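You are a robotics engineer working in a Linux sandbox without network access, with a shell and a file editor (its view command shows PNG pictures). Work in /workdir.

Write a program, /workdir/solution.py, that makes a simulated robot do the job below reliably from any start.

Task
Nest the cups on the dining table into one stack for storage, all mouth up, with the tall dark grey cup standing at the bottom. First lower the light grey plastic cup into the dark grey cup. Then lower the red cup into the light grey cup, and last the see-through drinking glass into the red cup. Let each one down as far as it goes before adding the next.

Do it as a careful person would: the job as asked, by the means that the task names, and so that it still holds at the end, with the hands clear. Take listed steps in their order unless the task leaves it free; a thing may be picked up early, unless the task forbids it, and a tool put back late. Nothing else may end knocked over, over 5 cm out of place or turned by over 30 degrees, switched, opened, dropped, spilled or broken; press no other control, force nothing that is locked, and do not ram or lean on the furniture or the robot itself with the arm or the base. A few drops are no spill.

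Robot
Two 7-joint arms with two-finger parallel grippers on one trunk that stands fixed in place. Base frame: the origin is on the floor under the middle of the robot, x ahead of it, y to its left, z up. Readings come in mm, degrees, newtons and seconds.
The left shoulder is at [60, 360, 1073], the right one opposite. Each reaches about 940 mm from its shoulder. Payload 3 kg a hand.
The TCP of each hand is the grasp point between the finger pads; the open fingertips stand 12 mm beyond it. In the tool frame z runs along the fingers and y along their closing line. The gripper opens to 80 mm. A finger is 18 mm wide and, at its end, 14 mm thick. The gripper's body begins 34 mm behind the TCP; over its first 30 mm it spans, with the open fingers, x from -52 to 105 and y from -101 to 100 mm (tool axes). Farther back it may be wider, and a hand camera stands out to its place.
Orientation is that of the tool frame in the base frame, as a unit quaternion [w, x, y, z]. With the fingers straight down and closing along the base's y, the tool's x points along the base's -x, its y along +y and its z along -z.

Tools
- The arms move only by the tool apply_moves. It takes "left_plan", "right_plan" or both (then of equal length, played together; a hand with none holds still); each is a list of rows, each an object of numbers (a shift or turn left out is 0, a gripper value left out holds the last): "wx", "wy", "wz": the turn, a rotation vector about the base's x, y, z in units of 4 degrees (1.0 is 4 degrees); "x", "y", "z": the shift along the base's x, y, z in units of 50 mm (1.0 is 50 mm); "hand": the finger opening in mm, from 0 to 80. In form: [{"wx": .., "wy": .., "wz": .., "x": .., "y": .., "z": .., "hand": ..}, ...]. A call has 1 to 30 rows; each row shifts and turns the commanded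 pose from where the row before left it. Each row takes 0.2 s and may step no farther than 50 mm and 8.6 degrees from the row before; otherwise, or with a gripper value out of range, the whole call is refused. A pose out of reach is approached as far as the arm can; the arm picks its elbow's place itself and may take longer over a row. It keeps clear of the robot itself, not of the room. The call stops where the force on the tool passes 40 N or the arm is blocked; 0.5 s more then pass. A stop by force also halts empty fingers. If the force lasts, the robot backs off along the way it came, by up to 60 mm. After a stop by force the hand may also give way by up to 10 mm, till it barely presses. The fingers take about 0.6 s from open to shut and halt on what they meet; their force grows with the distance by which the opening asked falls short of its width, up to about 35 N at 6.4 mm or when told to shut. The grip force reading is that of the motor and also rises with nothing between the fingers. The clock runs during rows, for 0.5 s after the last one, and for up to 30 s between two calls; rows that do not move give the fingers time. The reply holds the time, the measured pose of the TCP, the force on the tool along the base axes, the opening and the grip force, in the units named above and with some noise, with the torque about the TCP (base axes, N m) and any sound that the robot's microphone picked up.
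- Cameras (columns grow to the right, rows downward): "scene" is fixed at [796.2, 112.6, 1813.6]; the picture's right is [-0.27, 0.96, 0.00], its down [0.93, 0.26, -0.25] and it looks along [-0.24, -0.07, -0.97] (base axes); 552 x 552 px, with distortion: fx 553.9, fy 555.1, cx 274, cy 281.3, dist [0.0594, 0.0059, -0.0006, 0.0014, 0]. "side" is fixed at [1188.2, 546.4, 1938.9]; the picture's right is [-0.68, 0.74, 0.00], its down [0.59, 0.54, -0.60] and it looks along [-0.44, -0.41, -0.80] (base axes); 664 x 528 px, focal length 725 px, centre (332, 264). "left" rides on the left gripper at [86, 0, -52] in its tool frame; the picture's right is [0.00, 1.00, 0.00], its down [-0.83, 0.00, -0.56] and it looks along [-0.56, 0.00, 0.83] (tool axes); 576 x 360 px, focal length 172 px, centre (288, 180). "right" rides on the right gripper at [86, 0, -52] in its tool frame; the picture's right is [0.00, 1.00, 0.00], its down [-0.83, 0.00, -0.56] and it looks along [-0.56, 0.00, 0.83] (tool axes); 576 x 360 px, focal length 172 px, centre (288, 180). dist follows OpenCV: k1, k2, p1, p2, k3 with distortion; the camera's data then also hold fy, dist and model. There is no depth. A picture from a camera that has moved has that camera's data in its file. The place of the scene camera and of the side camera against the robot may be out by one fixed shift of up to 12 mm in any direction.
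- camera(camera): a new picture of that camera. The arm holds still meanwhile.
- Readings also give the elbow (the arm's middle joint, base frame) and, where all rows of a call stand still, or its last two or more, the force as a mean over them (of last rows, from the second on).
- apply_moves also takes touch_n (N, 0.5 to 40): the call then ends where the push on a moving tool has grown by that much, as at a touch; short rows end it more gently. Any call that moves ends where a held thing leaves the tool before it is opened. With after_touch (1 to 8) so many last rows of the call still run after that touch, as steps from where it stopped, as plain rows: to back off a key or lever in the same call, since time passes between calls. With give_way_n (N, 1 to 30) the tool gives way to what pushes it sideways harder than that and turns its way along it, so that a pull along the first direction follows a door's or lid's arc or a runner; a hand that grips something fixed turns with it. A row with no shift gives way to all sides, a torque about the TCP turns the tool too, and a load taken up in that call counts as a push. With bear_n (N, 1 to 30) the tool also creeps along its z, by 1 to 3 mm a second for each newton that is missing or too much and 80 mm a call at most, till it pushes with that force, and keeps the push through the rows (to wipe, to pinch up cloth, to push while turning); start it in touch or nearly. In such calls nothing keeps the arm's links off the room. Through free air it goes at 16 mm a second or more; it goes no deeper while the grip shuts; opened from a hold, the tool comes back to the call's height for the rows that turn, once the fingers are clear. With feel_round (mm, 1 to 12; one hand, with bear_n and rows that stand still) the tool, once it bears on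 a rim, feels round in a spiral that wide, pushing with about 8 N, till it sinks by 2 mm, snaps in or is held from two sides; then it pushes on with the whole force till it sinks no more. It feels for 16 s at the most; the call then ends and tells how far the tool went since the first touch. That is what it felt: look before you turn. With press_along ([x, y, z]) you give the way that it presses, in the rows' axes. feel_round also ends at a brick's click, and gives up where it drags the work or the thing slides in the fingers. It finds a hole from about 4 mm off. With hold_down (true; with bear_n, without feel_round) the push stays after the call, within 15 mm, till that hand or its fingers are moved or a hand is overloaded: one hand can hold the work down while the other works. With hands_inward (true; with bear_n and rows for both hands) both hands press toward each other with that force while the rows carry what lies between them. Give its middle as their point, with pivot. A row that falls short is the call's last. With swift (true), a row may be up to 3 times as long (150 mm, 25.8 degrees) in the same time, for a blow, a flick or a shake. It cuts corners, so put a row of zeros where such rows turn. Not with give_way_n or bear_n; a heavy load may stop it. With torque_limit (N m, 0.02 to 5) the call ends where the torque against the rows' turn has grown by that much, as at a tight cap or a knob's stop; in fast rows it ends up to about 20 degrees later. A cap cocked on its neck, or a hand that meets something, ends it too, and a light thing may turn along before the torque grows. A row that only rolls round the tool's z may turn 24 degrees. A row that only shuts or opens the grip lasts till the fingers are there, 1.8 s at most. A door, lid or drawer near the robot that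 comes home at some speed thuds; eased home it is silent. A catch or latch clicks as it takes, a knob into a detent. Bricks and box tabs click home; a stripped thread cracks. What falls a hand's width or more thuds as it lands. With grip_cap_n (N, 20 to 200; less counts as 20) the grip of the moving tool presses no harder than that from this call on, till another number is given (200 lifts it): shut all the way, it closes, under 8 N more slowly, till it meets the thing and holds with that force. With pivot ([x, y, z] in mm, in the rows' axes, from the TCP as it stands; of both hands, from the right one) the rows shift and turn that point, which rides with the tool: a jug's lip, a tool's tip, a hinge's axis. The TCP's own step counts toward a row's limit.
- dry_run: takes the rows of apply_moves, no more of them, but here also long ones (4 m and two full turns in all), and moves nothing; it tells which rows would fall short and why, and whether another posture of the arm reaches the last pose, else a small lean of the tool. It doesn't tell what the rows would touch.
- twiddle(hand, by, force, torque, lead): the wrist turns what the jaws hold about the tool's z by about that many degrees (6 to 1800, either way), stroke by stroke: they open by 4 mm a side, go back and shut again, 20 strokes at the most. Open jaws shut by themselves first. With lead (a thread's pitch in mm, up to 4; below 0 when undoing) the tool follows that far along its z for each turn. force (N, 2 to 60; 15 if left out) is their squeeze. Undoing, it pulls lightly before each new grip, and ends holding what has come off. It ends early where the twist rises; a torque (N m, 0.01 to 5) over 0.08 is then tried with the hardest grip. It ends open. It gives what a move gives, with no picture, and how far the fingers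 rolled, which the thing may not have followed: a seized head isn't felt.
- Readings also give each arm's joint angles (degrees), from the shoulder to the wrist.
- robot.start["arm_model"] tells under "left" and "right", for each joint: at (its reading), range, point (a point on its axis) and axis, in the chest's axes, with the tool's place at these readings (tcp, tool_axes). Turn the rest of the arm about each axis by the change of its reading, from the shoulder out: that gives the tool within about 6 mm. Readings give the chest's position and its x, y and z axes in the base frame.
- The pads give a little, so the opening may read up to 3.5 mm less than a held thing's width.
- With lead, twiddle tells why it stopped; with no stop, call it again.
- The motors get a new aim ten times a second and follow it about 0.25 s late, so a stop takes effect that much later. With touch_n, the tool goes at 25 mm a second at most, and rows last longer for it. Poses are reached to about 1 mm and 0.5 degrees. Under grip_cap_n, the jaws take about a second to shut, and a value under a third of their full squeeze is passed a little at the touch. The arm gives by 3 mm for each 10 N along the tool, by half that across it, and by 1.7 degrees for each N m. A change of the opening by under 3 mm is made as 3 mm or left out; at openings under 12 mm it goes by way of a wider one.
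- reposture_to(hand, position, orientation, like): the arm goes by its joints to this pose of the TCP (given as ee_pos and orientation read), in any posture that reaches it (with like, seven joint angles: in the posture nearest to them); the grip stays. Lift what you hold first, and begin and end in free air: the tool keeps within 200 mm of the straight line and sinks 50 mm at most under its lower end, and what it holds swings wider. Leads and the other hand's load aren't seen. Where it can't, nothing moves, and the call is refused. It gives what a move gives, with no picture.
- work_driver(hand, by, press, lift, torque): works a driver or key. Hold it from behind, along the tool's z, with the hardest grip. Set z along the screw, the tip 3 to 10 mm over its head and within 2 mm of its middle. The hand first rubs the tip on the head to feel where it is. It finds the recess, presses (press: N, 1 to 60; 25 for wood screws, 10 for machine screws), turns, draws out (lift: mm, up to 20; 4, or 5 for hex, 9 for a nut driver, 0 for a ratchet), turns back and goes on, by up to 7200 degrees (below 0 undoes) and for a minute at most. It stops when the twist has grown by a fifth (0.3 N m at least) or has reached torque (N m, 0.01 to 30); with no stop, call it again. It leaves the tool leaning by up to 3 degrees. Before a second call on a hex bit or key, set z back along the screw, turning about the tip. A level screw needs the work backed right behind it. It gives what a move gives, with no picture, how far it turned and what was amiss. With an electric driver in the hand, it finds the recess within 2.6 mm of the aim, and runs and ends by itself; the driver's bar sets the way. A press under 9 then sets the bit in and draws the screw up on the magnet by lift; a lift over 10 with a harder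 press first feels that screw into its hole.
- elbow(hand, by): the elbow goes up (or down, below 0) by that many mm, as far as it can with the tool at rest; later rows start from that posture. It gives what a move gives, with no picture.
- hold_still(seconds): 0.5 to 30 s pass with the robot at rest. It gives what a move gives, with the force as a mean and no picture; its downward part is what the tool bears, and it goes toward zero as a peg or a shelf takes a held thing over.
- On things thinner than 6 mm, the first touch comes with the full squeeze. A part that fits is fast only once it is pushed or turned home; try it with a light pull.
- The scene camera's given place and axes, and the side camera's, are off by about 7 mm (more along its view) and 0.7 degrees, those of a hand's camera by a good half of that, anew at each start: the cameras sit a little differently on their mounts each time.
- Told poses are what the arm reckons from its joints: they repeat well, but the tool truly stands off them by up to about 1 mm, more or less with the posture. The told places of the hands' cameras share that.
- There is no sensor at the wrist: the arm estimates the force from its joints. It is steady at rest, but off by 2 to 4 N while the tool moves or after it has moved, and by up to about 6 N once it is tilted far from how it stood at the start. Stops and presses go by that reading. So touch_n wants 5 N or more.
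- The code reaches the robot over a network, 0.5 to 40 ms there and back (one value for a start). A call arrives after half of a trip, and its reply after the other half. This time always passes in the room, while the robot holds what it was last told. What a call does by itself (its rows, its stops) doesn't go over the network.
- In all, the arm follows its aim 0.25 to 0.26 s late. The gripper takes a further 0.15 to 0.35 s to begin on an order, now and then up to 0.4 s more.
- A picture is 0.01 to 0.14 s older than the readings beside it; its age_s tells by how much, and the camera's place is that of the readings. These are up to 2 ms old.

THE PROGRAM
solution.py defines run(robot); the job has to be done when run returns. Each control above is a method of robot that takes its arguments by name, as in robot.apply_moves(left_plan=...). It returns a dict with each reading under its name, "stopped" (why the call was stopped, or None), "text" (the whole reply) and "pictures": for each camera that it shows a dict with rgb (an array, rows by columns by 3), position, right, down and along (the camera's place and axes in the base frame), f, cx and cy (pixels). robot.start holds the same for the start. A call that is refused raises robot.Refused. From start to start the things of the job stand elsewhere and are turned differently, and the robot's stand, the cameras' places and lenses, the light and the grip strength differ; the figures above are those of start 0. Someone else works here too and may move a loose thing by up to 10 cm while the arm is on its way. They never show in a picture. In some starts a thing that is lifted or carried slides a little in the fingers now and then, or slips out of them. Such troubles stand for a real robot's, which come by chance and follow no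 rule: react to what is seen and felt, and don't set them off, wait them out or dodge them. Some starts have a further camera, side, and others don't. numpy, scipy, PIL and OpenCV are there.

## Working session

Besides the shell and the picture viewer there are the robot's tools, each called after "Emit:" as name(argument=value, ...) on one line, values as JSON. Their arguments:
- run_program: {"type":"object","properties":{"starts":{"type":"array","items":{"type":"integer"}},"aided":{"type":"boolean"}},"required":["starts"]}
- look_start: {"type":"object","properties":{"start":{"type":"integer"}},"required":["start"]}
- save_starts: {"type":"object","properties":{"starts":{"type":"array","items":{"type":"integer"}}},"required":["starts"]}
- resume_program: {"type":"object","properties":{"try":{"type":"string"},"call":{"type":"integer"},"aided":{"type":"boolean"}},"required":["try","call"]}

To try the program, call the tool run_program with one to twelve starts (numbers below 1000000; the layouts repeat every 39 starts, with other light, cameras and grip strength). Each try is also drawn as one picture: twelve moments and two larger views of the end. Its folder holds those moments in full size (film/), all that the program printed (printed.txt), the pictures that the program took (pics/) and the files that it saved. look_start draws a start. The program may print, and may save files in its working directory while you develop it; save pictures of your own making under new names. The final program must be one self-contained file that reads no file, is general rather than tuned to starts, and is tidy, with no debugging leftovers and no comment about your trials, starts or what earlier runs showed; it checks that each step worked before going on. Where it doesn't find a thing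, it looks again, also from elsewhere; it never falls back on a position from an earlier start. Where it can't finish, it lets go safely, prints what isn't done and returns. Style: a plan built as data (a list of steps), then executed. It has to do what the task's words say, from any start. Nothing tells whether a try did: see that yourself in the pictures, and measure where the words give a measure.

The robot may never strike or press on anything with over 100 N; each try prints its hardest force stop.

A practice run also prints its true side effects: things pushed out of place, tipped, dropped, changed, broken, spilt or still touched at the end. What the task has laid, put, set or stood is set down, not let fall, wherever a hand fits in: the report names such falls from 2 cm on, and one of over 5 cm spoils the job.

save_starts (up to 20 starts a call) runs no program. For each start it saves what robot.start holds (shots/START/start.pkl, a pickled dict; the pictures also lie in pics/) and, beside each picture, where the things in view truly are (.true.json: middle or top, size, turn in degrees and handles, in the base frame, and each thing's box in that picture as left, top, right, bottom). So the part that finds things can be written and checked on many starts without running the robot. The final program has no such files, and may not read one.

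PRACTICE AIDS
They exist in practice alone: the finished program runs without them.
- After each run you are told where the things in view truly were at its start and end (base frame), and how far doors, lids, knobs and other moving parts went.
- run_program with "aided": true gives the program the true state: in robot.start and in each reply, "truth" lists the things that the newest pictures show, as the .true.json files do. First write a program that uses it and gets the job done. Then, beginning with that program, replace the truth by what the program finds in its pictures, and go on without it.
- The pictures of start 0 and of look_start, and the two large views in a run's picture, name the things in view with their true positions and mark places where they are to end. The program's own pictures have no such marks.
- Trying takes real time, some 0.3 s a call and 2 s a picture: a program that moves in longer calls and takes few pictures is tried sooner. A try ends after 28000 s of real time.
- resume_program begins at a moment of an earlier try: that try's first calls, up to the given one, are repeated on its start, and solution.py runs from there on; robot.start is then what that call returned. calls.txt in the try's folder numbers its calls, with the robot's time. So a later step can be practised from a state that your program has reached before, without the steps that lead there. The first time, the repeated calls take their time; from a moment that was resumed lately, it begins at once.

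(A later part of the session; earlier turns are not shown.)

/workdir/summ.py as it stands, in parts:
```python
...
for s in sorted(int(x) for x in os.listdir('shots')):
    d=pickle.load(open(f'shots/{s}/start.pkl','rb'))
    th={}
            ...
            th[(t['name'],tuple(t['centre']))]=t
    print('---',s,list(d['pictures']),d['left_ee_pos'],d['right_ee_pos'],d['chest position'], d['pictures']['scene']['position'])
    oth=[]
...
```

```bash
cd /workdir; mkdir -p v; cat > mont.py <<'E'
import pickle, numpy as np, cv2, sys
def sheet(ims, cols, name, scale=1):
    h=max(i.shape[0] for i in ims); w=max(i.shape[1] for i in ims)
    rows=(len(ims)+cols-1)//cols
    S=np.zeros((rows*h,cols*w,3),np.uint8)
    for k,i in enumerate(ims): S[k//cols*h:k//cols*h+i.shape[0],k%cols*w:k%cols*w+i.shape[1]]=i
    if scale!=1: S=cv2.resize(S,None,fx=scale,fy=scale,interpolation=cv2.INTER_AREA if scale<1 else cv2.INTER_CUBIC)
    cv2.imwrite(name,S[...,::-1])
if __name__=='__main__':
    ims=[]
    for s in [1,3,4,6,9,14,18,21,23,26,28,35]:
        d=pickle.load(open(f'shots/{s}/start.pkl','rb'))
        im=d['pictures']['scene']['rgb'].copy(); cv2.putText(im,str(s),(5,25),0,0.9,(255,0,0),2); ims.append(im)
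    sheet(ims,4,'v/scenes.png',0.85)
    d=pickle.load(open(f'shots/0/start.pkl','rb'))
    sheet([cv2.resize(d['pictures']['side']['rgb'][240:500,180:480],None,fx=4,fy=4,interpolation=cv2.INTER_CUBIC)],1,'v/side0.png')
E
python3 mont.py
```

```text
(no output)
```

View /workdir/v/scenes.png

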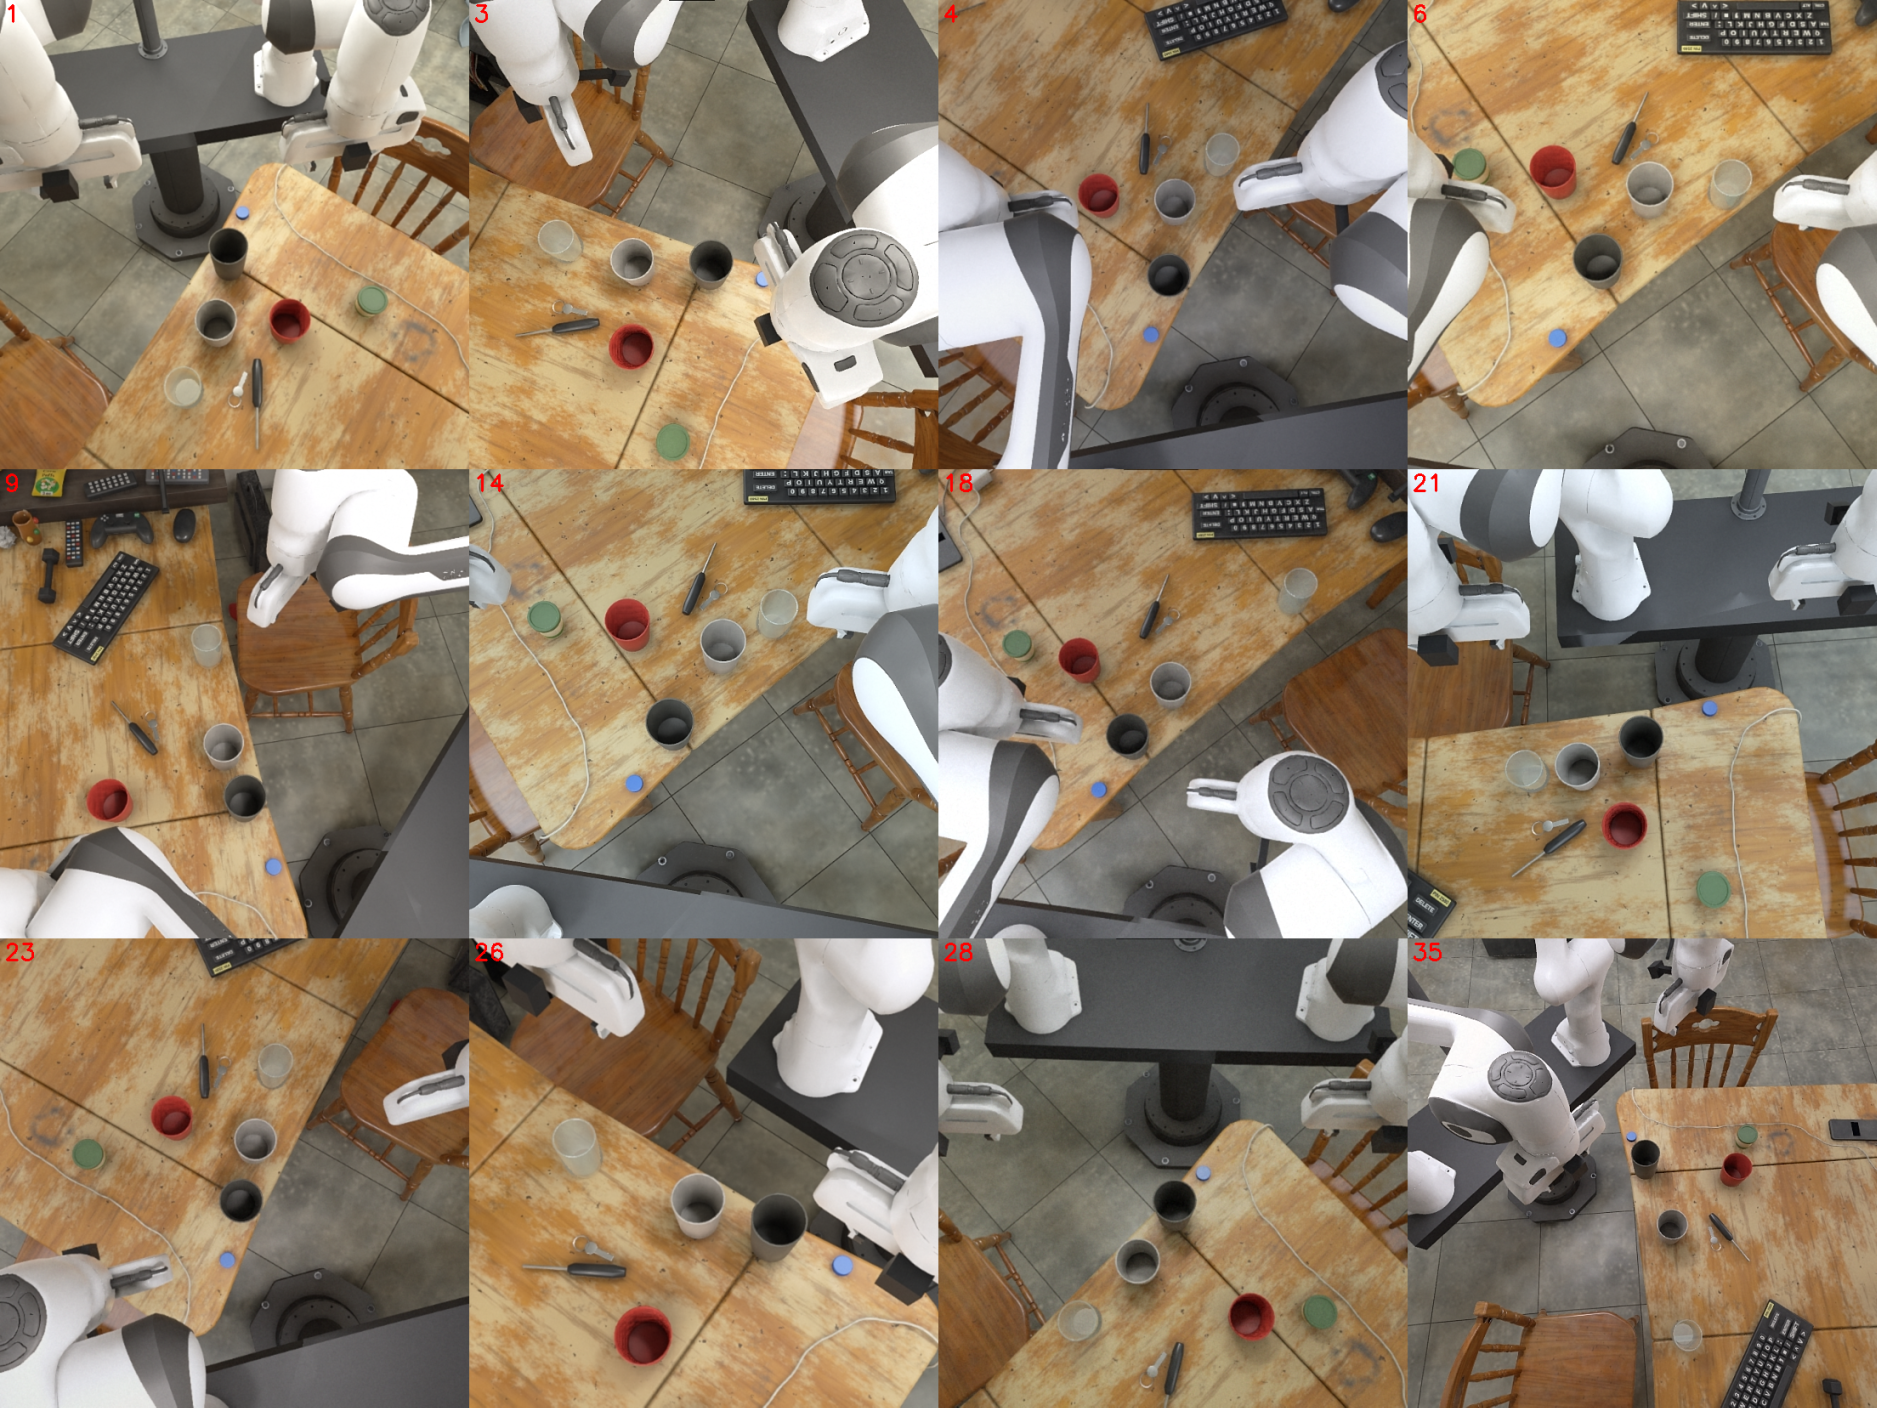

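View /workdir/v/side0.png

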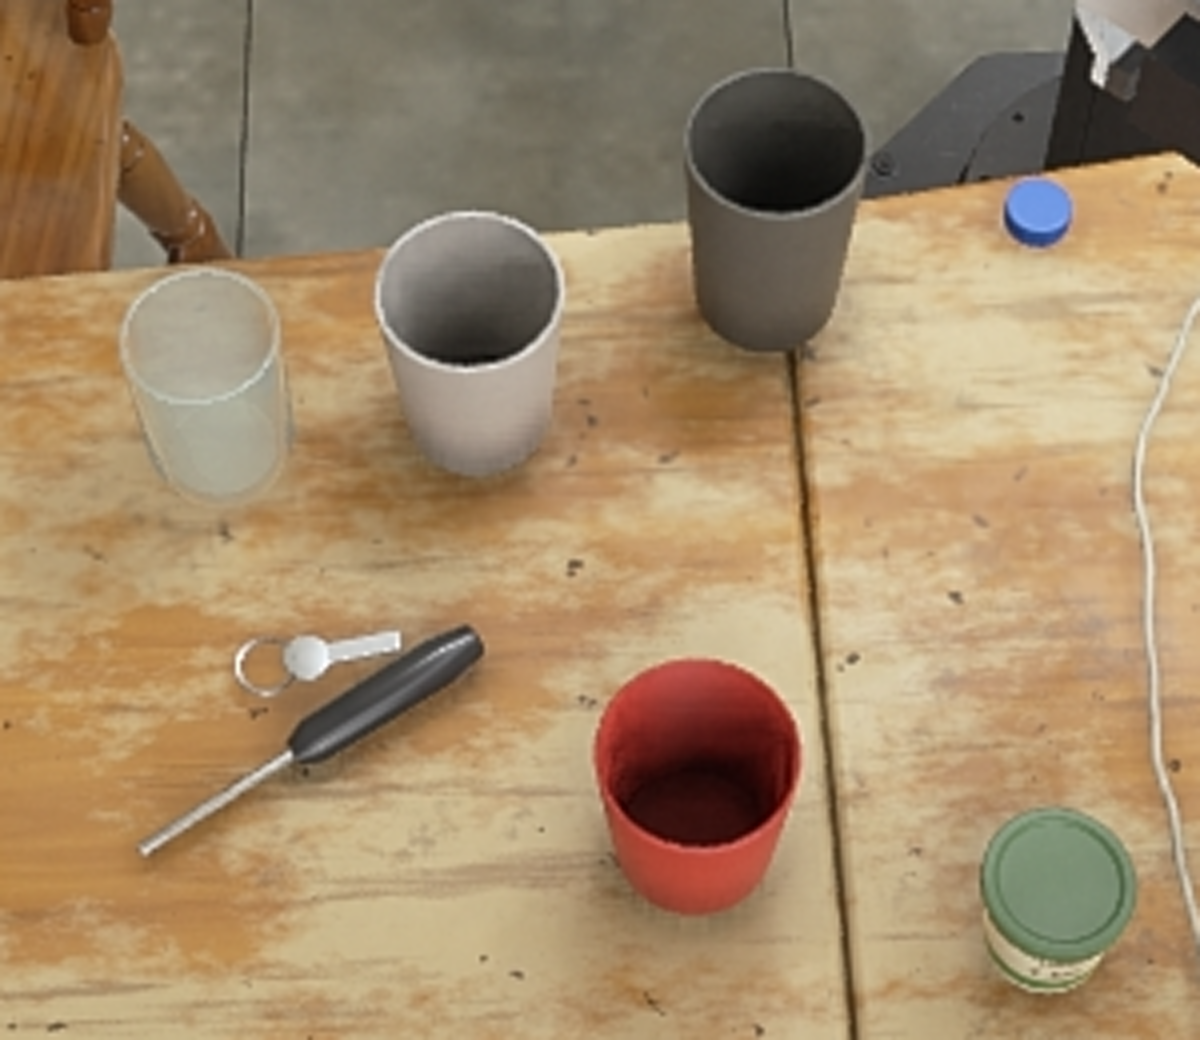

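```bash
cd /workdir; cat > solution.py <<'E'
import numpy as np
from scipy.spatial.transform import Rotation as Rot

def quatR(q): return Rot.from_quat([q[1],q[2],q[3],q[0]])
def Rq(R):
    q=R.as_quat(); return [q[3],q[0],q[1],q[2]]
DOWN=Rot.from_quat([0,1,0,0])
def run(robot):
    st={'r':robot.start}
    print(robot.start['truth'])
    def pose(a): return np.array(st['r'][a+'_ee_pos']),quatR(st['r'][a+'_orientation'])
    def rows(a,p,R,hand=None,step=40):
        p0,R0=pose(a); d=np.array(p)-p0; w=(R*R0.inv()).as_rotvec(degrees=True)
        n=int(max(1,np.ceil(np.linalg.norm(d)/step),np.ceil(np.linalg.norm(w)/8)))
        row=dict(x=d[0]/n/50,y=d[1]/n/50,z=d[2]/n/50,wx=w[0]/n/4,wy=w[1]/n/4,wz=w[2]/n/4)
        if hand is not None: row['hand']=hand
        return [dict(row) for _ in range(n)]
    def call(a,rs,**k):
        r=robot.apply_moves(**{a+'_plan':rs},**k); st['r']=r
        print(a,r['time_s'],r[a+'_ee_pos'],r[a+'_ft_force'],r[a+'_opening'],r[a+'_gripper_force'],r['stopped'],list(r.get('pictures',{})))
        return r
    def go(a,p,R,hand=None,step=40,**k):
        r=call(a,rows(a,p,R,hand,step),**k)
        print('   err',np.round(pose(a)[0]-p,1),np.round((pose(a)[1]*R.inv()).as_rotvec(degrees=True),2))
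        return r
    T={}
    for t in robot.start['truth']:
        if 'size' in t and ('cup' in t['name'] or 'glass' in t['name']):
            T[{128:'dark',108:'light',90:'red',105:'glass'}[round(t['size'][2])]]=np.array(t['centre'][:2]+[t['foot_top_z'][1]])
    print(T)
    def ori(yaw,pitch=0,roll=0):
        return Rot.from_euler('z',yaw,degrees=True)*Rot.from_euler('x',roll,degrees=True)*Rot.from_euler('y',-pitch,degrees=True)*DOWN
    d=robot.dry_run(right_plan=[dict(x=8,z=-5)])
    print(d)
    a='right'
    for n,off,yaw,pitch in [('glass',(-90,0,60),0,20),('glass',(-40,0,60),0,20),('light',(-40,0,60),0,10),('dark',(-40,0,40),0,10)]:
        r=go(a,T[n]+off,ori(yaw,pitch)); 
        c=robot.camera(camera=a)
    print(r['text']); print(c.keys(), c['text'])
    go(a,(550,-250,1150),DOWN)
    a='left'
    go(a,T['red']+(-50,0,80),ori(0,10)); robot.camera(camera=a)
    go(a,T['red']+(0,0,40),ori(-60,0)); robot.camera(camera=a)
    L=T['light']; u=L[:2]-(60,360); az=np.degrees(np.arctan2(u[1],u[0])); u=np.append(u/np.linalg.norm(u),0)
    # closing line radial
    R=ori(az-90+180,0,0)
    R=Rot.from_rotvec(np.cross([0,0,-1],u)*5,degrees=True)*R
    g=L-u*38+(0,0,-6)
    go(a,g+(0,0,60),R,hand=36); robot.camera(camera=a)
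    go(a,g,R,step=15); robot.camera(camera=a)
    r=call(a,[dict(hand=0)],grip_cap_n=25); print(r['text'])
    r=call(a,[dict(),dict(),dict()]); robot.camera(camera=a)
    go(a,g+(0,0,150),R,step=20); robot.camera(camera=a); r=robot.camera(camera='side'); print(r['truth'])
    D=T['dark']; 
    g2=np.array([*(g[:2]+D[:2]-L[:2]),g[2]+150])
    go(a,g2,R,step=20); robot.camera(camera=a); r=robot.camera(camera='side'); print(r['truth'])
    r=go(a,g2-(0,0,70),R,step=10,touch_n=6); robot.camera(camera=a); r=robot.camera(camera='side'); print(r['truth'])
    for i in range(24):
        r=call(a,[dict(z=-2/50),{},{},{}])
        if r[a+'_ft_force'][2]>8: break
    print(r['text'])
    robot.camera(camera=a); r=robot.camera(camera='side'); print(r['truth'])
    r=call(a,[dict(hand=25)])
    go(a,pose(a)[0]+(0,0,50),R,step=15)
    robot.camera(camera=a); r=robot.camera(camera='side'); print(r['truth'])
E
```

```text
(no output)
```

Emit:
run_program(starts=[0], aided=true)

```text
start 0: the program ran to its end; ended at 40 s after 42 calls; force stops 0; side effects: none; picture: runs/003_start0/film.png
truly, at the start (base frame, mm): plastic cup middle [714.0, 23.0, 814.0], turned -61.0 degrees; tall plastic cup middle [573.0, 78.0, 824.0], turned 160.0 degrees; plastic cup middle [803.0, 235.0, 805.0], turned -17.0 degrees; drinking glass middle [809.0, -49.0, 813.0], turned 107.0 degrees; lid middle [735.0, 370.0, 816.0], turned 135.0 degrees; modelling clay tub middle [735.0, 370.0, 789.0], turned 135.0 degrees; charging cable middle [650.0, 399.0, 740.0]; bottle cap middle [450.0, 148.0, 767.0], turned 135.0 degrees
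truly, at the end (base frame, mm): plastic cup middle [575.0, 78.0, 887.0], turned -58.0 degrees; tall plastic cup middle [575.0, 78.0, 824.0], turned 160.0 degrees; plastic cup middle [803.0, 235.0, 805.0], turned -17.0 degrees; drinking glass middle [809.0, -49.0, 813.0], turned 107.0 degrees; bottle cap middle [450.0, 148.0, 767.0], turned 135.0 degrees; lid middle [735.0, 370.0, 816.0], turned 135.0 degrees; screwdriver middle [883.0, 87.0, 771.0], turned -97.0 degrees; door key middle [852.0, 56.0, 762.0], turned 145.0 degrees; modelling clay tub middle [735.0, 370.0, 789.0], turned 135.0 degrees; charging cable middle [650.0, 399.0, 740.0]
truly, parts that move: keyboard zero key slides from 0 (shut) to 2 (open) mm: -0 at the start, -0 to -0 on the way, -0 at the end; keyboard delete key slides from 0 (shut) to 2 (open) mm: -0 at the start, -0 to -0 on the way, -0 at the end; keyboard nine key slides from 0 (shut) to 2 (open) mm: -0 at the start, -0 to -0 on the way, -0 at the end; keyboard eight key slides from 0 (shut) to 2 (open) mm: -0 at the start, -0 to -0 on the way, -0 at the end; keyboard p key slides from 0 (shut) to 2 (open) mm: -0 at the start, -0 to -0 on the way, -0 at the end; keyboard seven key slides from 0 (shut) to 2 (open) mm: -0 at the start, -0 to -0 on the way, -0 at the end; keyboard o key slides from 0 (shut) to 2 (open) mm: -0 at the start, -0 to -0 on the way, -0 at the end; keyboard i key slides from 0 (shut) to 2 (open) mm: -0 at the start, -0 to -0 on the way, -0 at the end
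le cap', 'centre': [450.0, 148.0, 767.0], 'size': [33.0, 32.0, 14.0], 'yaw': 135.0, 'tilt': 0, 'foot_top_z': [760.0, 774.0]}, {'name': 'screwdriver', 'centre': [883.0, 87.0, 771.0], 'size': [24.0, 24.0, 170.0], 'yaw': -97.0, 'tilt': 91, 'foot_top_z': [756.0, 786.0]}, {'name': 'lid', 'centre': [735.0, 370.0, 816.0], 'size': [64.0, 64.0, 10.0], 'yaw': 135.0, 'tilt': 0, 'foot_top_z': [811.0, 821.0]}, {'name': 'door key', 'centre': [852.0, 56.0, 762.0], 'size': [75.0, 32.0, 6.0], 'yaw': 145.0, 'tilt': 1, 'foot_top_z': [759.0, 765.0]}, {'name': 'modelling clay tub', 'centre': [735.0, 370.0, 789.0], 'size': [56.0, 56.0, 57.0], 'yaw': 135.0, 'tilt': 0, 'foot_top_z': [760.0, 817.0]}, {'name': 'charging cable', 'centre': [650.0, 399.0, 740.0], 'corners': [[374.0, 252.0, 767.0], [1131.0, 579.0, 777.0], [1131.0, 579.0, 777.0], [324.0, 317.0, 691.0]], 'top_z': 777.0}]
left 38.4 [540.2, 95.6, 935.0] [1.6, -0.5, 0.5] 25.2 0.1 None []
left 39.7 [539.3, 96.5, 980.2] [0.4, -1.3, 0.0] 25.2 0.1 None []
   err [-0.9  0.9 -4.8] [-0.02  0.08 -0.01]
[{'name': 'plastic cup', 'centre': [575.0, 78.0, 887.0], 'size': [84.0, 80.0, 108.0], 'yaw': -58.0, 'tilt': 1, 'foot_top_z': [833.0, 942.0]}, {'name': 'tall plastic cup', 'centre': [575.0, 78.0, 824.0], 'size': [84.0, 80.0, 128.0], 'yaw': 160.0, 'tilt': 0, 'foot_top_z': [760.0, 888.0]}, {'name': 'plastic cup', 'centre': [803.0, 235.0, 805.0], 'size': [84.0, 80.0, 90.0], 'yaw': -17.0, 'tilt': 0, 'foot_top_z': [760.0, 850.0]}, {'name': 'drinking glass', 'centre': [809.0, -49.0, 813.0], 'size': [70.0, 68.0, 105.0], 'yaw': 107.0, 'tilt': 0, 'foot_top_z': [760.0, 865.0]}, {'name': 'bottle cap', 'centre': [450.0, 148.0, 767.0], 'size': [33.0, 32.0, 14.0], 'yaw': 135.0, 'tilt': 0, 'foot_top_z': [760.0, 774.0]}, {'name': 'lid', 'centre': [735.0, 370.0, 816.0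], 'size': [64.0, 64.0, 10.0], 'yaw': 135.0, 'tilt': 0, 'foot_top_z': [811.0, 821.0]}, {'name': 'screwdriver', 'centre': [883.0, 87.0, 771.0], 'size': [24.0, 24.0, 170.0], 'yaw': -97.0, 'tilt': 91, 'foot_top_z': [756.0, 786.0]}, {'name': 'door key', 'centre': [852.0, 56.0, 762.0], 'size': [75.0, 32.0, 6.0], 'yaw': 145.0, 'tilt': 1, 'foot_top_z': [759.0, 765.0]}, {'name': 'modelling clay tub', 'centre': [735.0, 370.0, 789.0], 'size': [56.0, 56.0, 57.0], 'yaw': 135.0, 'tilt': 0, 'foot_top_z': [760.0, 817.0]}, {'name': 'charging cable', 'centre': [650.0, 399.0, 740.0], 'corners': [[374.0, 252.0, 767.0], [1131.0, 579.0, 777.0], [1131.0, 579.0, 777.0], [324.0, 317.0, 691.0]], 'top_z': 777.0}]
```

```bash
cd /workdir; ls runs/003_start0 runs/003_start0/pics runs/003_start0/film | tr '\n' ' '; cut -c1-600 runs/003_start0/printed.txt; head -20 runs/003_start0/calls.txt | cut -c1-200
```

```text
runs/003_start0: calls.txt film film.png pics printed.txt solution.py  runs/003_start0/film: 00_0s.png 01_5s.png 02_5s.png 03_11s.png 04_17s.png 05_24s.png 06_24s.png 07_29s.png 08_34s.png 09_40s.png 10_40s.png 11_40s.png  runs/003_start0/pics: 000_left.json 000_left.png 000_right.json 000_right.png 000_scene.json 000_scene.png 000_side.json 000_side.png 003_right.json 003_right.png 005_right.json 005_right.png 007_right.json 007_right.png 010_right.json 010_right.png 014_left.json 014_left.png 016_left.json 016_left.png 019_left.json 019_left.png 021_left.json 021_left.png 024_left.json 024_left.png 027_left.json 027_left.png 028_side.json 028_side.png 030_left.json 030_left.png 031_side.json 031_side.png 034_left.json 034_left.png 035_side.json 035_side.png 043_left.json 043_left.png 044_side.json 044_side.png 048_left.json 048_left.png 049_side.json 049_side.png [{'name': 'plastic cup',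 'centre': [714.0, 23.0, 814.0], 'size': [84.0, 80.0, 108.0], 'yaw': -61.0, 'tilt': 0, 'foot_top_z': [760.0, 868.0]}, {'name': 'tall plastic cup', 'centre': [573.0, 78.0, 824.0], 'size': [84.0, 80.0, 128.0], 'yaw': 160.0, 'tilt': 0, 'foot_top_z': [760.0, 888.0]}, {'name': 'plastic cup', 'centre': [803.0, 235.0, 805.0], 'size': [84.0, 80.0, 90.0], 'yaw': -17.0, 'tilt': 0, 'foot_top_z': [760.0, 850.0]}, {'name': 'drinking glass', 'centre': [809.0, -49.0, 813.0], 'size': [70.0, 68.0, 105.0], 'yaw': 107.0, 'tilt': 0, 'foot_top_z': [760.0, 865.0]}, {'name': 'lid', 'centre': 
{'light': array([714.,  23., 868.]), 'dark': array([573.,  78., 888.]), 'red': array([803., 235., 850.]), 'glass': array([809., -49., 865.])}
{'stopped': None, 'text': 'right hand would fall short: row 1 (row 1: the arm is stretched; short by 256.0 mm and 0.0 degrees; no clear posture reaches the last pose from here)', 'right hand would fall short': 'row 1 (row 1: the arm is stretched; short by 256.0 mm and 0.0 degrees; no clear posture reaches the last pose from here)', 'truth': [{'name': 'plastic cup', 'centre': [714.0, 23.0, 814.0], 'size': [84.0, 80.0, 108.0], 'yaw': -61.0, 'tilt': 0, 'foot_top_z': [760.0, 868.0]}, {'name': 'tall plastic cup', 'centre': [573.0, 78.0, 824.0], 'size': [84.0, 80.0, 128.0], 'yaw': 160.0, 'tilt': 0, 
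right 2.1 [718.5, -48.5, 925.4] [-1.4, -0.2, -0.7] 79.9 0.0 None []
   err [-0.5  0.5  0.4] [0.11 0.08 0.02]
right 3.0 [769.1, -50.0, 924.8] [-1.4, 1.0, -0.9] 79.9 0.0 None []
   err [ 0.1 -1.  -0.2] [ 0.13  0.19 -0.09]
right 4.1 [674.1, 23.5, 927.5] [-0.7, -1.4, 0.0] 79.9 0.0 None []
   err [ 0.1  0.5 -0.5] [-0.33 -0.21 -0.14]
right 5.4 [532.6, 77.6, 928.3] [0.2, 1.1, -0.7] 79.9 0.1 None []
   err [-0.4 -0.4  0.3] [-0.02 -0.21  0.23]
time_s: 5.4
left_ee_pos: [610.9, 302.4, 1141.1]
left_orientation: [0.0, 0.0, 1.0, 0.0]
left_ft_force: [-0.5, -0.8, 0.8]
left_ft_torque: [0.27, -0.08, 0.05]
left_opening: 79.9
left_gripper_force: 0.0
left_joint angles: [1.5, -1.3, 4.4, 109.6, 0.2, 71.7, 5.9]
left_elbow: [135.0, 352.1, 1391.1]
right_ee_pos: [532.6, 77.6, 928.3]
right_orientation: [0.089, -0.002, 0.996, 0.0]
right_ft_force: [0.2, 1.1, -0.7]
right_ft_torque: [-0.01, -0.01, -0.2]
right_opening: 79.9
right_gripper_force: 0.1
right_joint angles: [37.3, 23.1, 6.9, 111.4, -15.5, 39.3, 54.8]
right_elbow: [211.9, -231.0, 1332.0]
right joints allow a turn about the tool's z of: [70.0, -290.0]
chest position: [0.2, -0.1, 1073.0]
chest axes: [[1.0, 0.0, -0.0002], [0.0, 1.0, 0.0001], [0.0002, -0.0001, 1.0]]
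dict_keys(['stopped', 'text', 'taken', 'truth', 'pictures']) taken
right 8.7 [550.3, -249.7, 1150.7] [-1.0, -0.9, -0.2] 79.9 0.1 None []
   err [0.3 0.3 0.7] [-0.11  0.11  0.11]
left 10.7 [752.3, 234.3, 929.8] [0.3, 1.0, 0.0] 79.9 0.1 None []
   err [-0.7 -0.7 -0.2] [0.   0.24 0.  ]
left 12.8 [803.5, 235.4, 890.5] [0.4, -0.1, 0.1] 79.9 0.0 None []
   err [0.5 0.4 0.5] [-0.26  0.02 -0.  ]
left 16.6 [680.0, 40.2, 921.7] [1.4, 0.1, -0.5] 35.5 0.0 None []
   err [-0.2 -0.2 -0.3] [0.13 0.05 0.26]
left 17.9 [680.5, 40.7, 862.0] [1.0, 0.3, -0.5] 35.5 0.1 None []
   err [0.3 0.3 0. ] [ 0.03 -0.01  0.15]
left 20.4 [680.7, 40.8, 862.3] [0.7, -0.5, -0.3] 5.3 20.8 None []
time_s: 20.4
left_ee_pos: [680.7, 40.8, 862.3]
left_orientation: [0.023, -0.517, 0.855, -0.037]
left_ft_force: [0.7, -0.5, -0.3]
left_mean force: [0.81, -0.45, -0.59]
left_ft_torque: [0.19, -0.02, 0.06]
left_opening: 5.3
left_gripper_force: 20.8
left_joint angles: [30.2, 38.2, -3.4, 96.3, 3.0, 40.6, 87.8]
left_elbow: [287.0, 233.0, 1270.0]
right_ee_pos: [550.2, -249.4, 1150.1]
right_orientation: [-0.001, -0.001, 1.0, -0.001]
right_ft_force: [0.5, 0.1, -0.2]
right_mean force: [0.44, 0.35, -0.18]
right_ft_torque: [0.02, 0.13, 0.01]
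right_opening: 79.9
right_gripper_force: 0.0
right_joint angles: [16.8, -10.4, -3.8, 118.5, -0.8, 71.9, 13.2]
right_elbow: [85.0, -358.1, 1398.8]
left joints allow a turn about the tool's z of: [330.0, -50.0]
chest position: [0.0, -0.0, 1073.0]
chest axes: [[1.0, 0.0, 0.0], [0.0, 1.0, 0.0], [0.0, 0.0, 1.0]]
left 21.5 [680.7, 40.8, 862.3] [0.6, -0.6, -0.5] 5.3 21.3 None []
left 23.6 [679.4, 40.9, 1011.5] [-0.4, 0.2, -1.0] 5.3 20.4 None []
   err [-0.8  0.5 -0.5] [ 0.1  -0.11  0.  ]
[{'name': 'plastic cup', 'centre': [714.0, 24.0, 963.0], 'size': [84.0, 80.0, 108.0], 'yaw': -58.0, 'tilt': 0, 'foot_top_z': [909.0, 1018.0]}, {'name': 'tall plastic cup', 'centre': [573.0, 78.0, 824.0], 'size': [84.0, 80.0, 128.0], 'yaw': 160.0, 'tilt': 0, 'foot_top_z': [760.0, 888.0]}, {'name': 'plastic cup', 'centre': [803.0, 235.0, 805.0], 'size': [84.0, 80.0, 90.0], 'yaw': -17.0, 'tilt': 0, 'foot_top_z': [760.0, 850.0]}, {'name': 'drinking glass', 'centre': [809.0, -49.0, 813.0], 'size': [70.0, 68.0, 105.0], 'yaw': 107.0, 'tilt': 0, 'foot_top_z': [760.0, 865.0]}, {'name': 'screwdriver', '
left 25.7 [539.5, 95.0, 1012.3] [-0.9, 0.4, -0.2] 5.3 20.3 None []
   err [ 0.3 -0.4  0.3] [-0.08  0.19  0.09]
[{'name': 'plastic cup', 'centre': [574.0, 78.0, 964.0], 'size': [84.0, 80.0, 108.0], 'yaw': -58.0, 'tilt': 1, 'foot_top_z': [909.0, 1019.0]}, {'name': 'tall plastic cup', 'centre': [573.0, 78.0, 824.0], 'size': [84.0, 80.0, 128.0], 'yaw': 160.0, 'tilt': 0, 'foot_top_z': [760.0, 888.0]}, {'name': 'plastic cup', 'centre': [803.0, 235.0, 805.0], 'size': [84.0, 80.0, 90.0], 'yaw': -17.0, 'tilt': 0, 'foot_top_z': [760.0, 850.0]}, {'name': 'drinking glass', 'centre': [809.0, -49.0, 813.0], 'size': [70.0, 68.0, 105.0], 'yaw': 107.0, 'tilt': 0, 'foot_top_z': [760.0, 865.0]}, {'name': 'bottle cap', 'c
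left 29.0 [540.0, 95.6, 942.5] [-0.6, -0.8, -0.7] 5.3 20.6 None []
   err [0.8 0.2 0.5] [-0.24  0.22  0.14]
[{'name': 'plastic cup', 'centre': [574.0, 79.0, 894.0], 'size': [84.0, 80.0, 108.0], 'yaw': -58.0, 'tilt': 1, 'foot_top_z': [840.0, 949.0]}, {'name': 'tall plastic cup', 'centre': [574.0, 78.0, 824.0], 'size': [84.0, 80.0, 128.0], 'yaw': 160.0, 'tilt': 0, 'foot_top_z': [760.0, 888.0]}, {'name': 'plastic cup', 'centre': [803.0, 235.0, 805.0], 'size': [84.0, 80.0, 90.0], 'yaw': -17.0, 'tilt': 0, 'foot_top_z': [760.0, 850.0]}, {'name': 'drinking glass', 'centre': [809.0, -49.0, 813.0], 'size': [70.0, 68.0, 105.0], 'yaw': 107.0, 'tilt': 0, 'foot_top_z': [760.0, 865.0]}, {'name': 'bottle cap', 'ce
left 30.3 [539.9, 95.5, 940.2] [0.1, -0.4, 1.0] 5.3 20.7 None []
left 31.6 [540.1, 95.8, 938.4] [-0.2, 0.0, -1.9] 5.3 20.5 None []
left 32.9 [539.9, 95.6, 936.3] [-0.2, -0.9, -1.0] 5.3 20.8 None []
left 34.2 [540.1, 95.6, 935.4] [-0.9, -1.0, 2.9] 5.3 21.5 None []
left 35.5 [540.2, 95.6, 935.3] [-1.8, -0.3, 6.0] 5.3 20.6 None []
left 36.8 [540.3, 95.5, 935.0] [-2.8, 0.3, 9.7] 5.3 20.5 None []
time_s: 36.8
left_ee_pos: [540.3, 95.5, 935.0]
left_orientation: [0.022, -0.521, 0.853, -0.041]
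left_ft_force: [-2.8, 0.3, 9.7]
left_mean force: [-2.84, 0.35, 9.99]
left_ft_torque: [0.32, -0.14, 0.1]
left_opening: 5.3
left_gripper_force: 20.5
left_joint angles: [32.0, 8.9, -3.2, 130.7, 1.2, 35.1, 90.8]
left_elbow: [172.9, 295.0, 1372.0]
right_ee_pos: [550.0, -249.4, 1150.3]
right_orientation: [-0.001, -0.001, 1.0, -0.001]
right_ft_force: [0.0, 0.9, 1.1]
right_mean force: [0.03, 0.84, 1.08]
right_ft_torque: [-0.13, 0.06, -0.08]
right_opening: 79.9
right_gripper_force: 0.0
right_joint angles: [16.8, -10.4, -3.8, 118.5, -0.8, 71.9, 13.2]
right_elbow: [85.0, -358.1, 1398.8]
left joints allow a turn about the tool's z of: [310.0, -30.0]
chest position: [-0.2, -0.0, 1073.0]
chest axes: [[1.0, 0.0, 0.0002], [0.0, 1.0, 0.0], [-0.0002, 0.0, 1.0]]
[{'name': 'plastic cup', 'centre': [575.0, 78.0, 887.0], 'size': [84.0, 80.0, 108.0], 'yaw': -58.0, 'tilt': 1, 'foot_top_z': [832.0, 942.0]}, {'name': 'tall plastic cup', 'centre': [575.0, 78.0, 824.0], 'size': [84.0, 80.0, 128.0], 'yaw': 160.0, 'tilt': 0, 'foot_top_z': [760.0, 888.0]}, {'name': 'plastic cup', 'centre': [803.0, 235.0, 805.0], 'size': [84.0, 80.0, 90.0], 'yaw': -17.0, 'tilt': 0, 'foot_top_z': [760.0, 850.0]}, {'name': 'drinking glass', 'centre': [809.0, -49.0, 813.0], 'size': [70.0, 68.0, 105.0], 'yaw': 107.0, 'tilt': 0, 'foot_top_z': [760.0, 865.0]}, {'name': 'bottle cap', 'ce
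left 38.4 [540.2, 95.6, 935.0] [1.6, -0.5, 0.5] 25.2 0.1 None []
left 39.7 [539.3, 96.5, 980.2] [0.4, -1.3, 0.0] 25.2 0.1 None []
   err [-0.9  0.9 -4.8] [-0.02  0.08 -0.01]
[{'name': 'plastic cup', 'centre': [575.0, 78.0, 887.0], 'size': [84.0, 80.0, 108.0], 'yaw': -58.0, 'tilt': 1, 'foot_top_z': [833.0, 942.0]}, {'name': 'tall plastic cup', 'centre': [575.0, 78.0, 824.0], 'size': [84.0, 80.0, 128.0], 'yaw': 160.0, 'tilt': 0, 'foot_top_z': [760.0, 888.0]}, {'name': 'plastic cup', 'centre': [803.0, 235.0, 805.0], 'size': [84.0, 80.0, 90.0], 'yaw': -17.0, 'tilt': 0, 'foot_top_z': [760.0, 850.0]}, {'name': 'drinking glass', 'centre': [809.0, -49.0, 813.0], 'size': [70.0, 68.0, 105.0], 'yaw': 107.0, 'tilt': 0, 'foot_top_z': [760.0, 865.0]}, {'name': 'bottle cap', 'ce
1 0.0 s dry_run
2 2.1 s apply_moves
3 2.1 s camera
4 3.0 s apply_moves
5 3.0 s camera
6 4.1 s apply_moves
7 4.1 s camera
8 5.4 s apply_moves
9 5.4 s camera
10 8.7 s apply_moves
11 10.7 s apply_moves
12 10.7 s camera
13 12.8 s apply_moves
14 12.8 s camera
15 16.6 s apply_moves
16 16.6 s camera
17 17.9 s apply_moves
18 17.9 s camera
19 20.4 s apply_moves
20 21.5 s apply_moves
```

View /workdir/runs/003_start0/film.png

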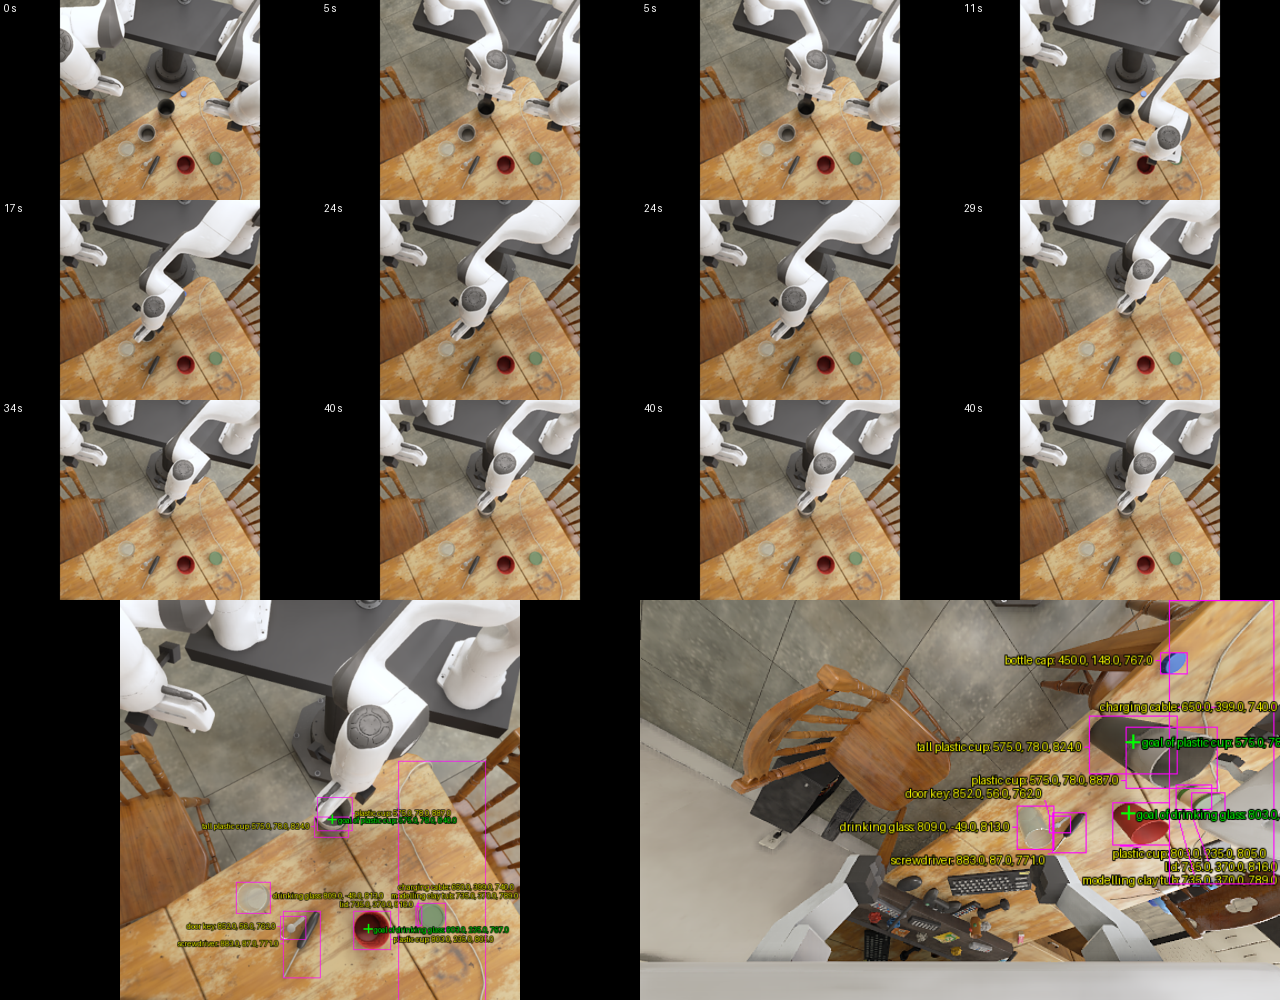

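```bash
cd /workdir; cat > sh.py <<'E'
import sys, cv2, glob
from mont import sheet
d=sys.argv[1]; names=sys.argv[4:]
ims=[]
for n in names:
    for f in sorted(glob.glob(f'{d}/pics/{n}*.png')):
        im=cv2.imread(f)[...,::-1].copy(); cv2.putText(im,f.split('/')[-1][:-4],(5,im.shape[0]-8),0,0.6,(255,0,0),2); ims.append(im)
sheet(ims,int(sys.argv[2]),'v/s.png',float(sys.argv[3]))
E
python3 sh.py runs/003_start0 3 1.15 003 005 007 010 014 016 019 021 027 030 034 048
```

```text
(no output)
```

View /workdir/v/s.png

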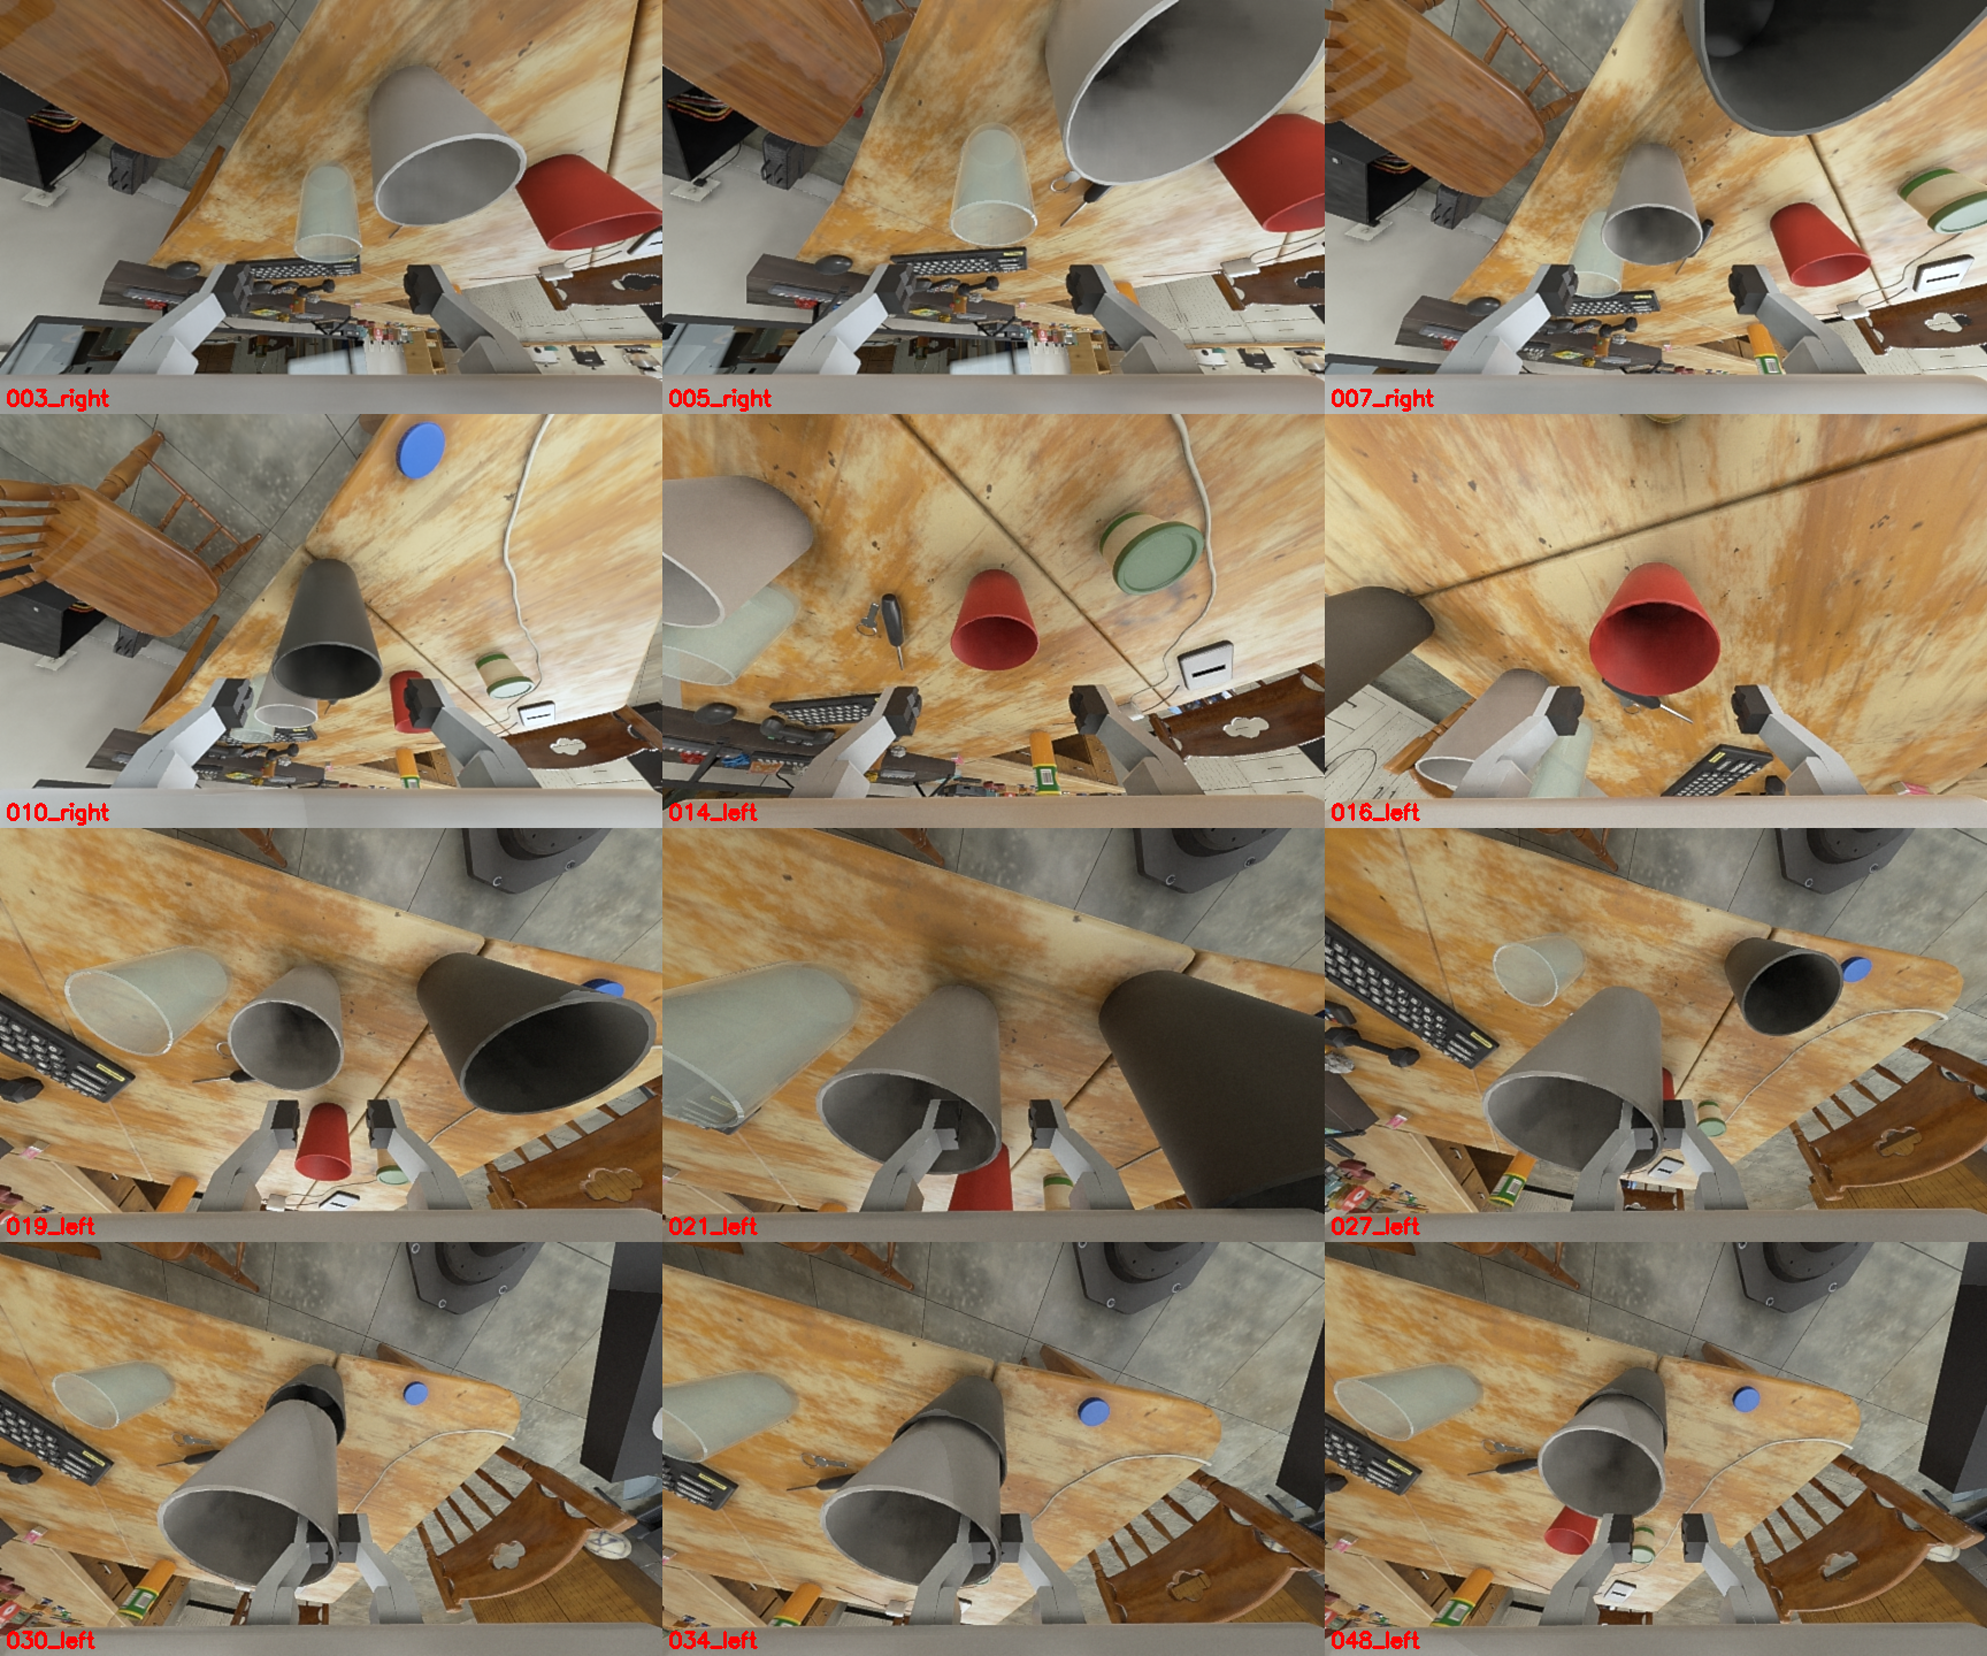

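```bash
cd /workdir; python3 - <<'E'
import cv2
from mont import sheet
def crop(f,x,y,w=150,h=150,s=4): 
    return cv2.resize(cv2.imread(f)[y:y+h,x:x+w,::-1],None,fx=s,fy=s,interpolation=cv2.INTER_CUBIC)
p='runs/003_start0/pics/'
sheet([crop(p+'005_right.png',215,90),crop(p+'019_left.png',50,80),crop(p+'030_left.png',135,190),crop(p+'016_left.png',210,115),crop(p+'030_left.png',200,90),crop(p+'048_left.png',170,110)],3,'v/s.png')
E
```

```text
(no output)
```

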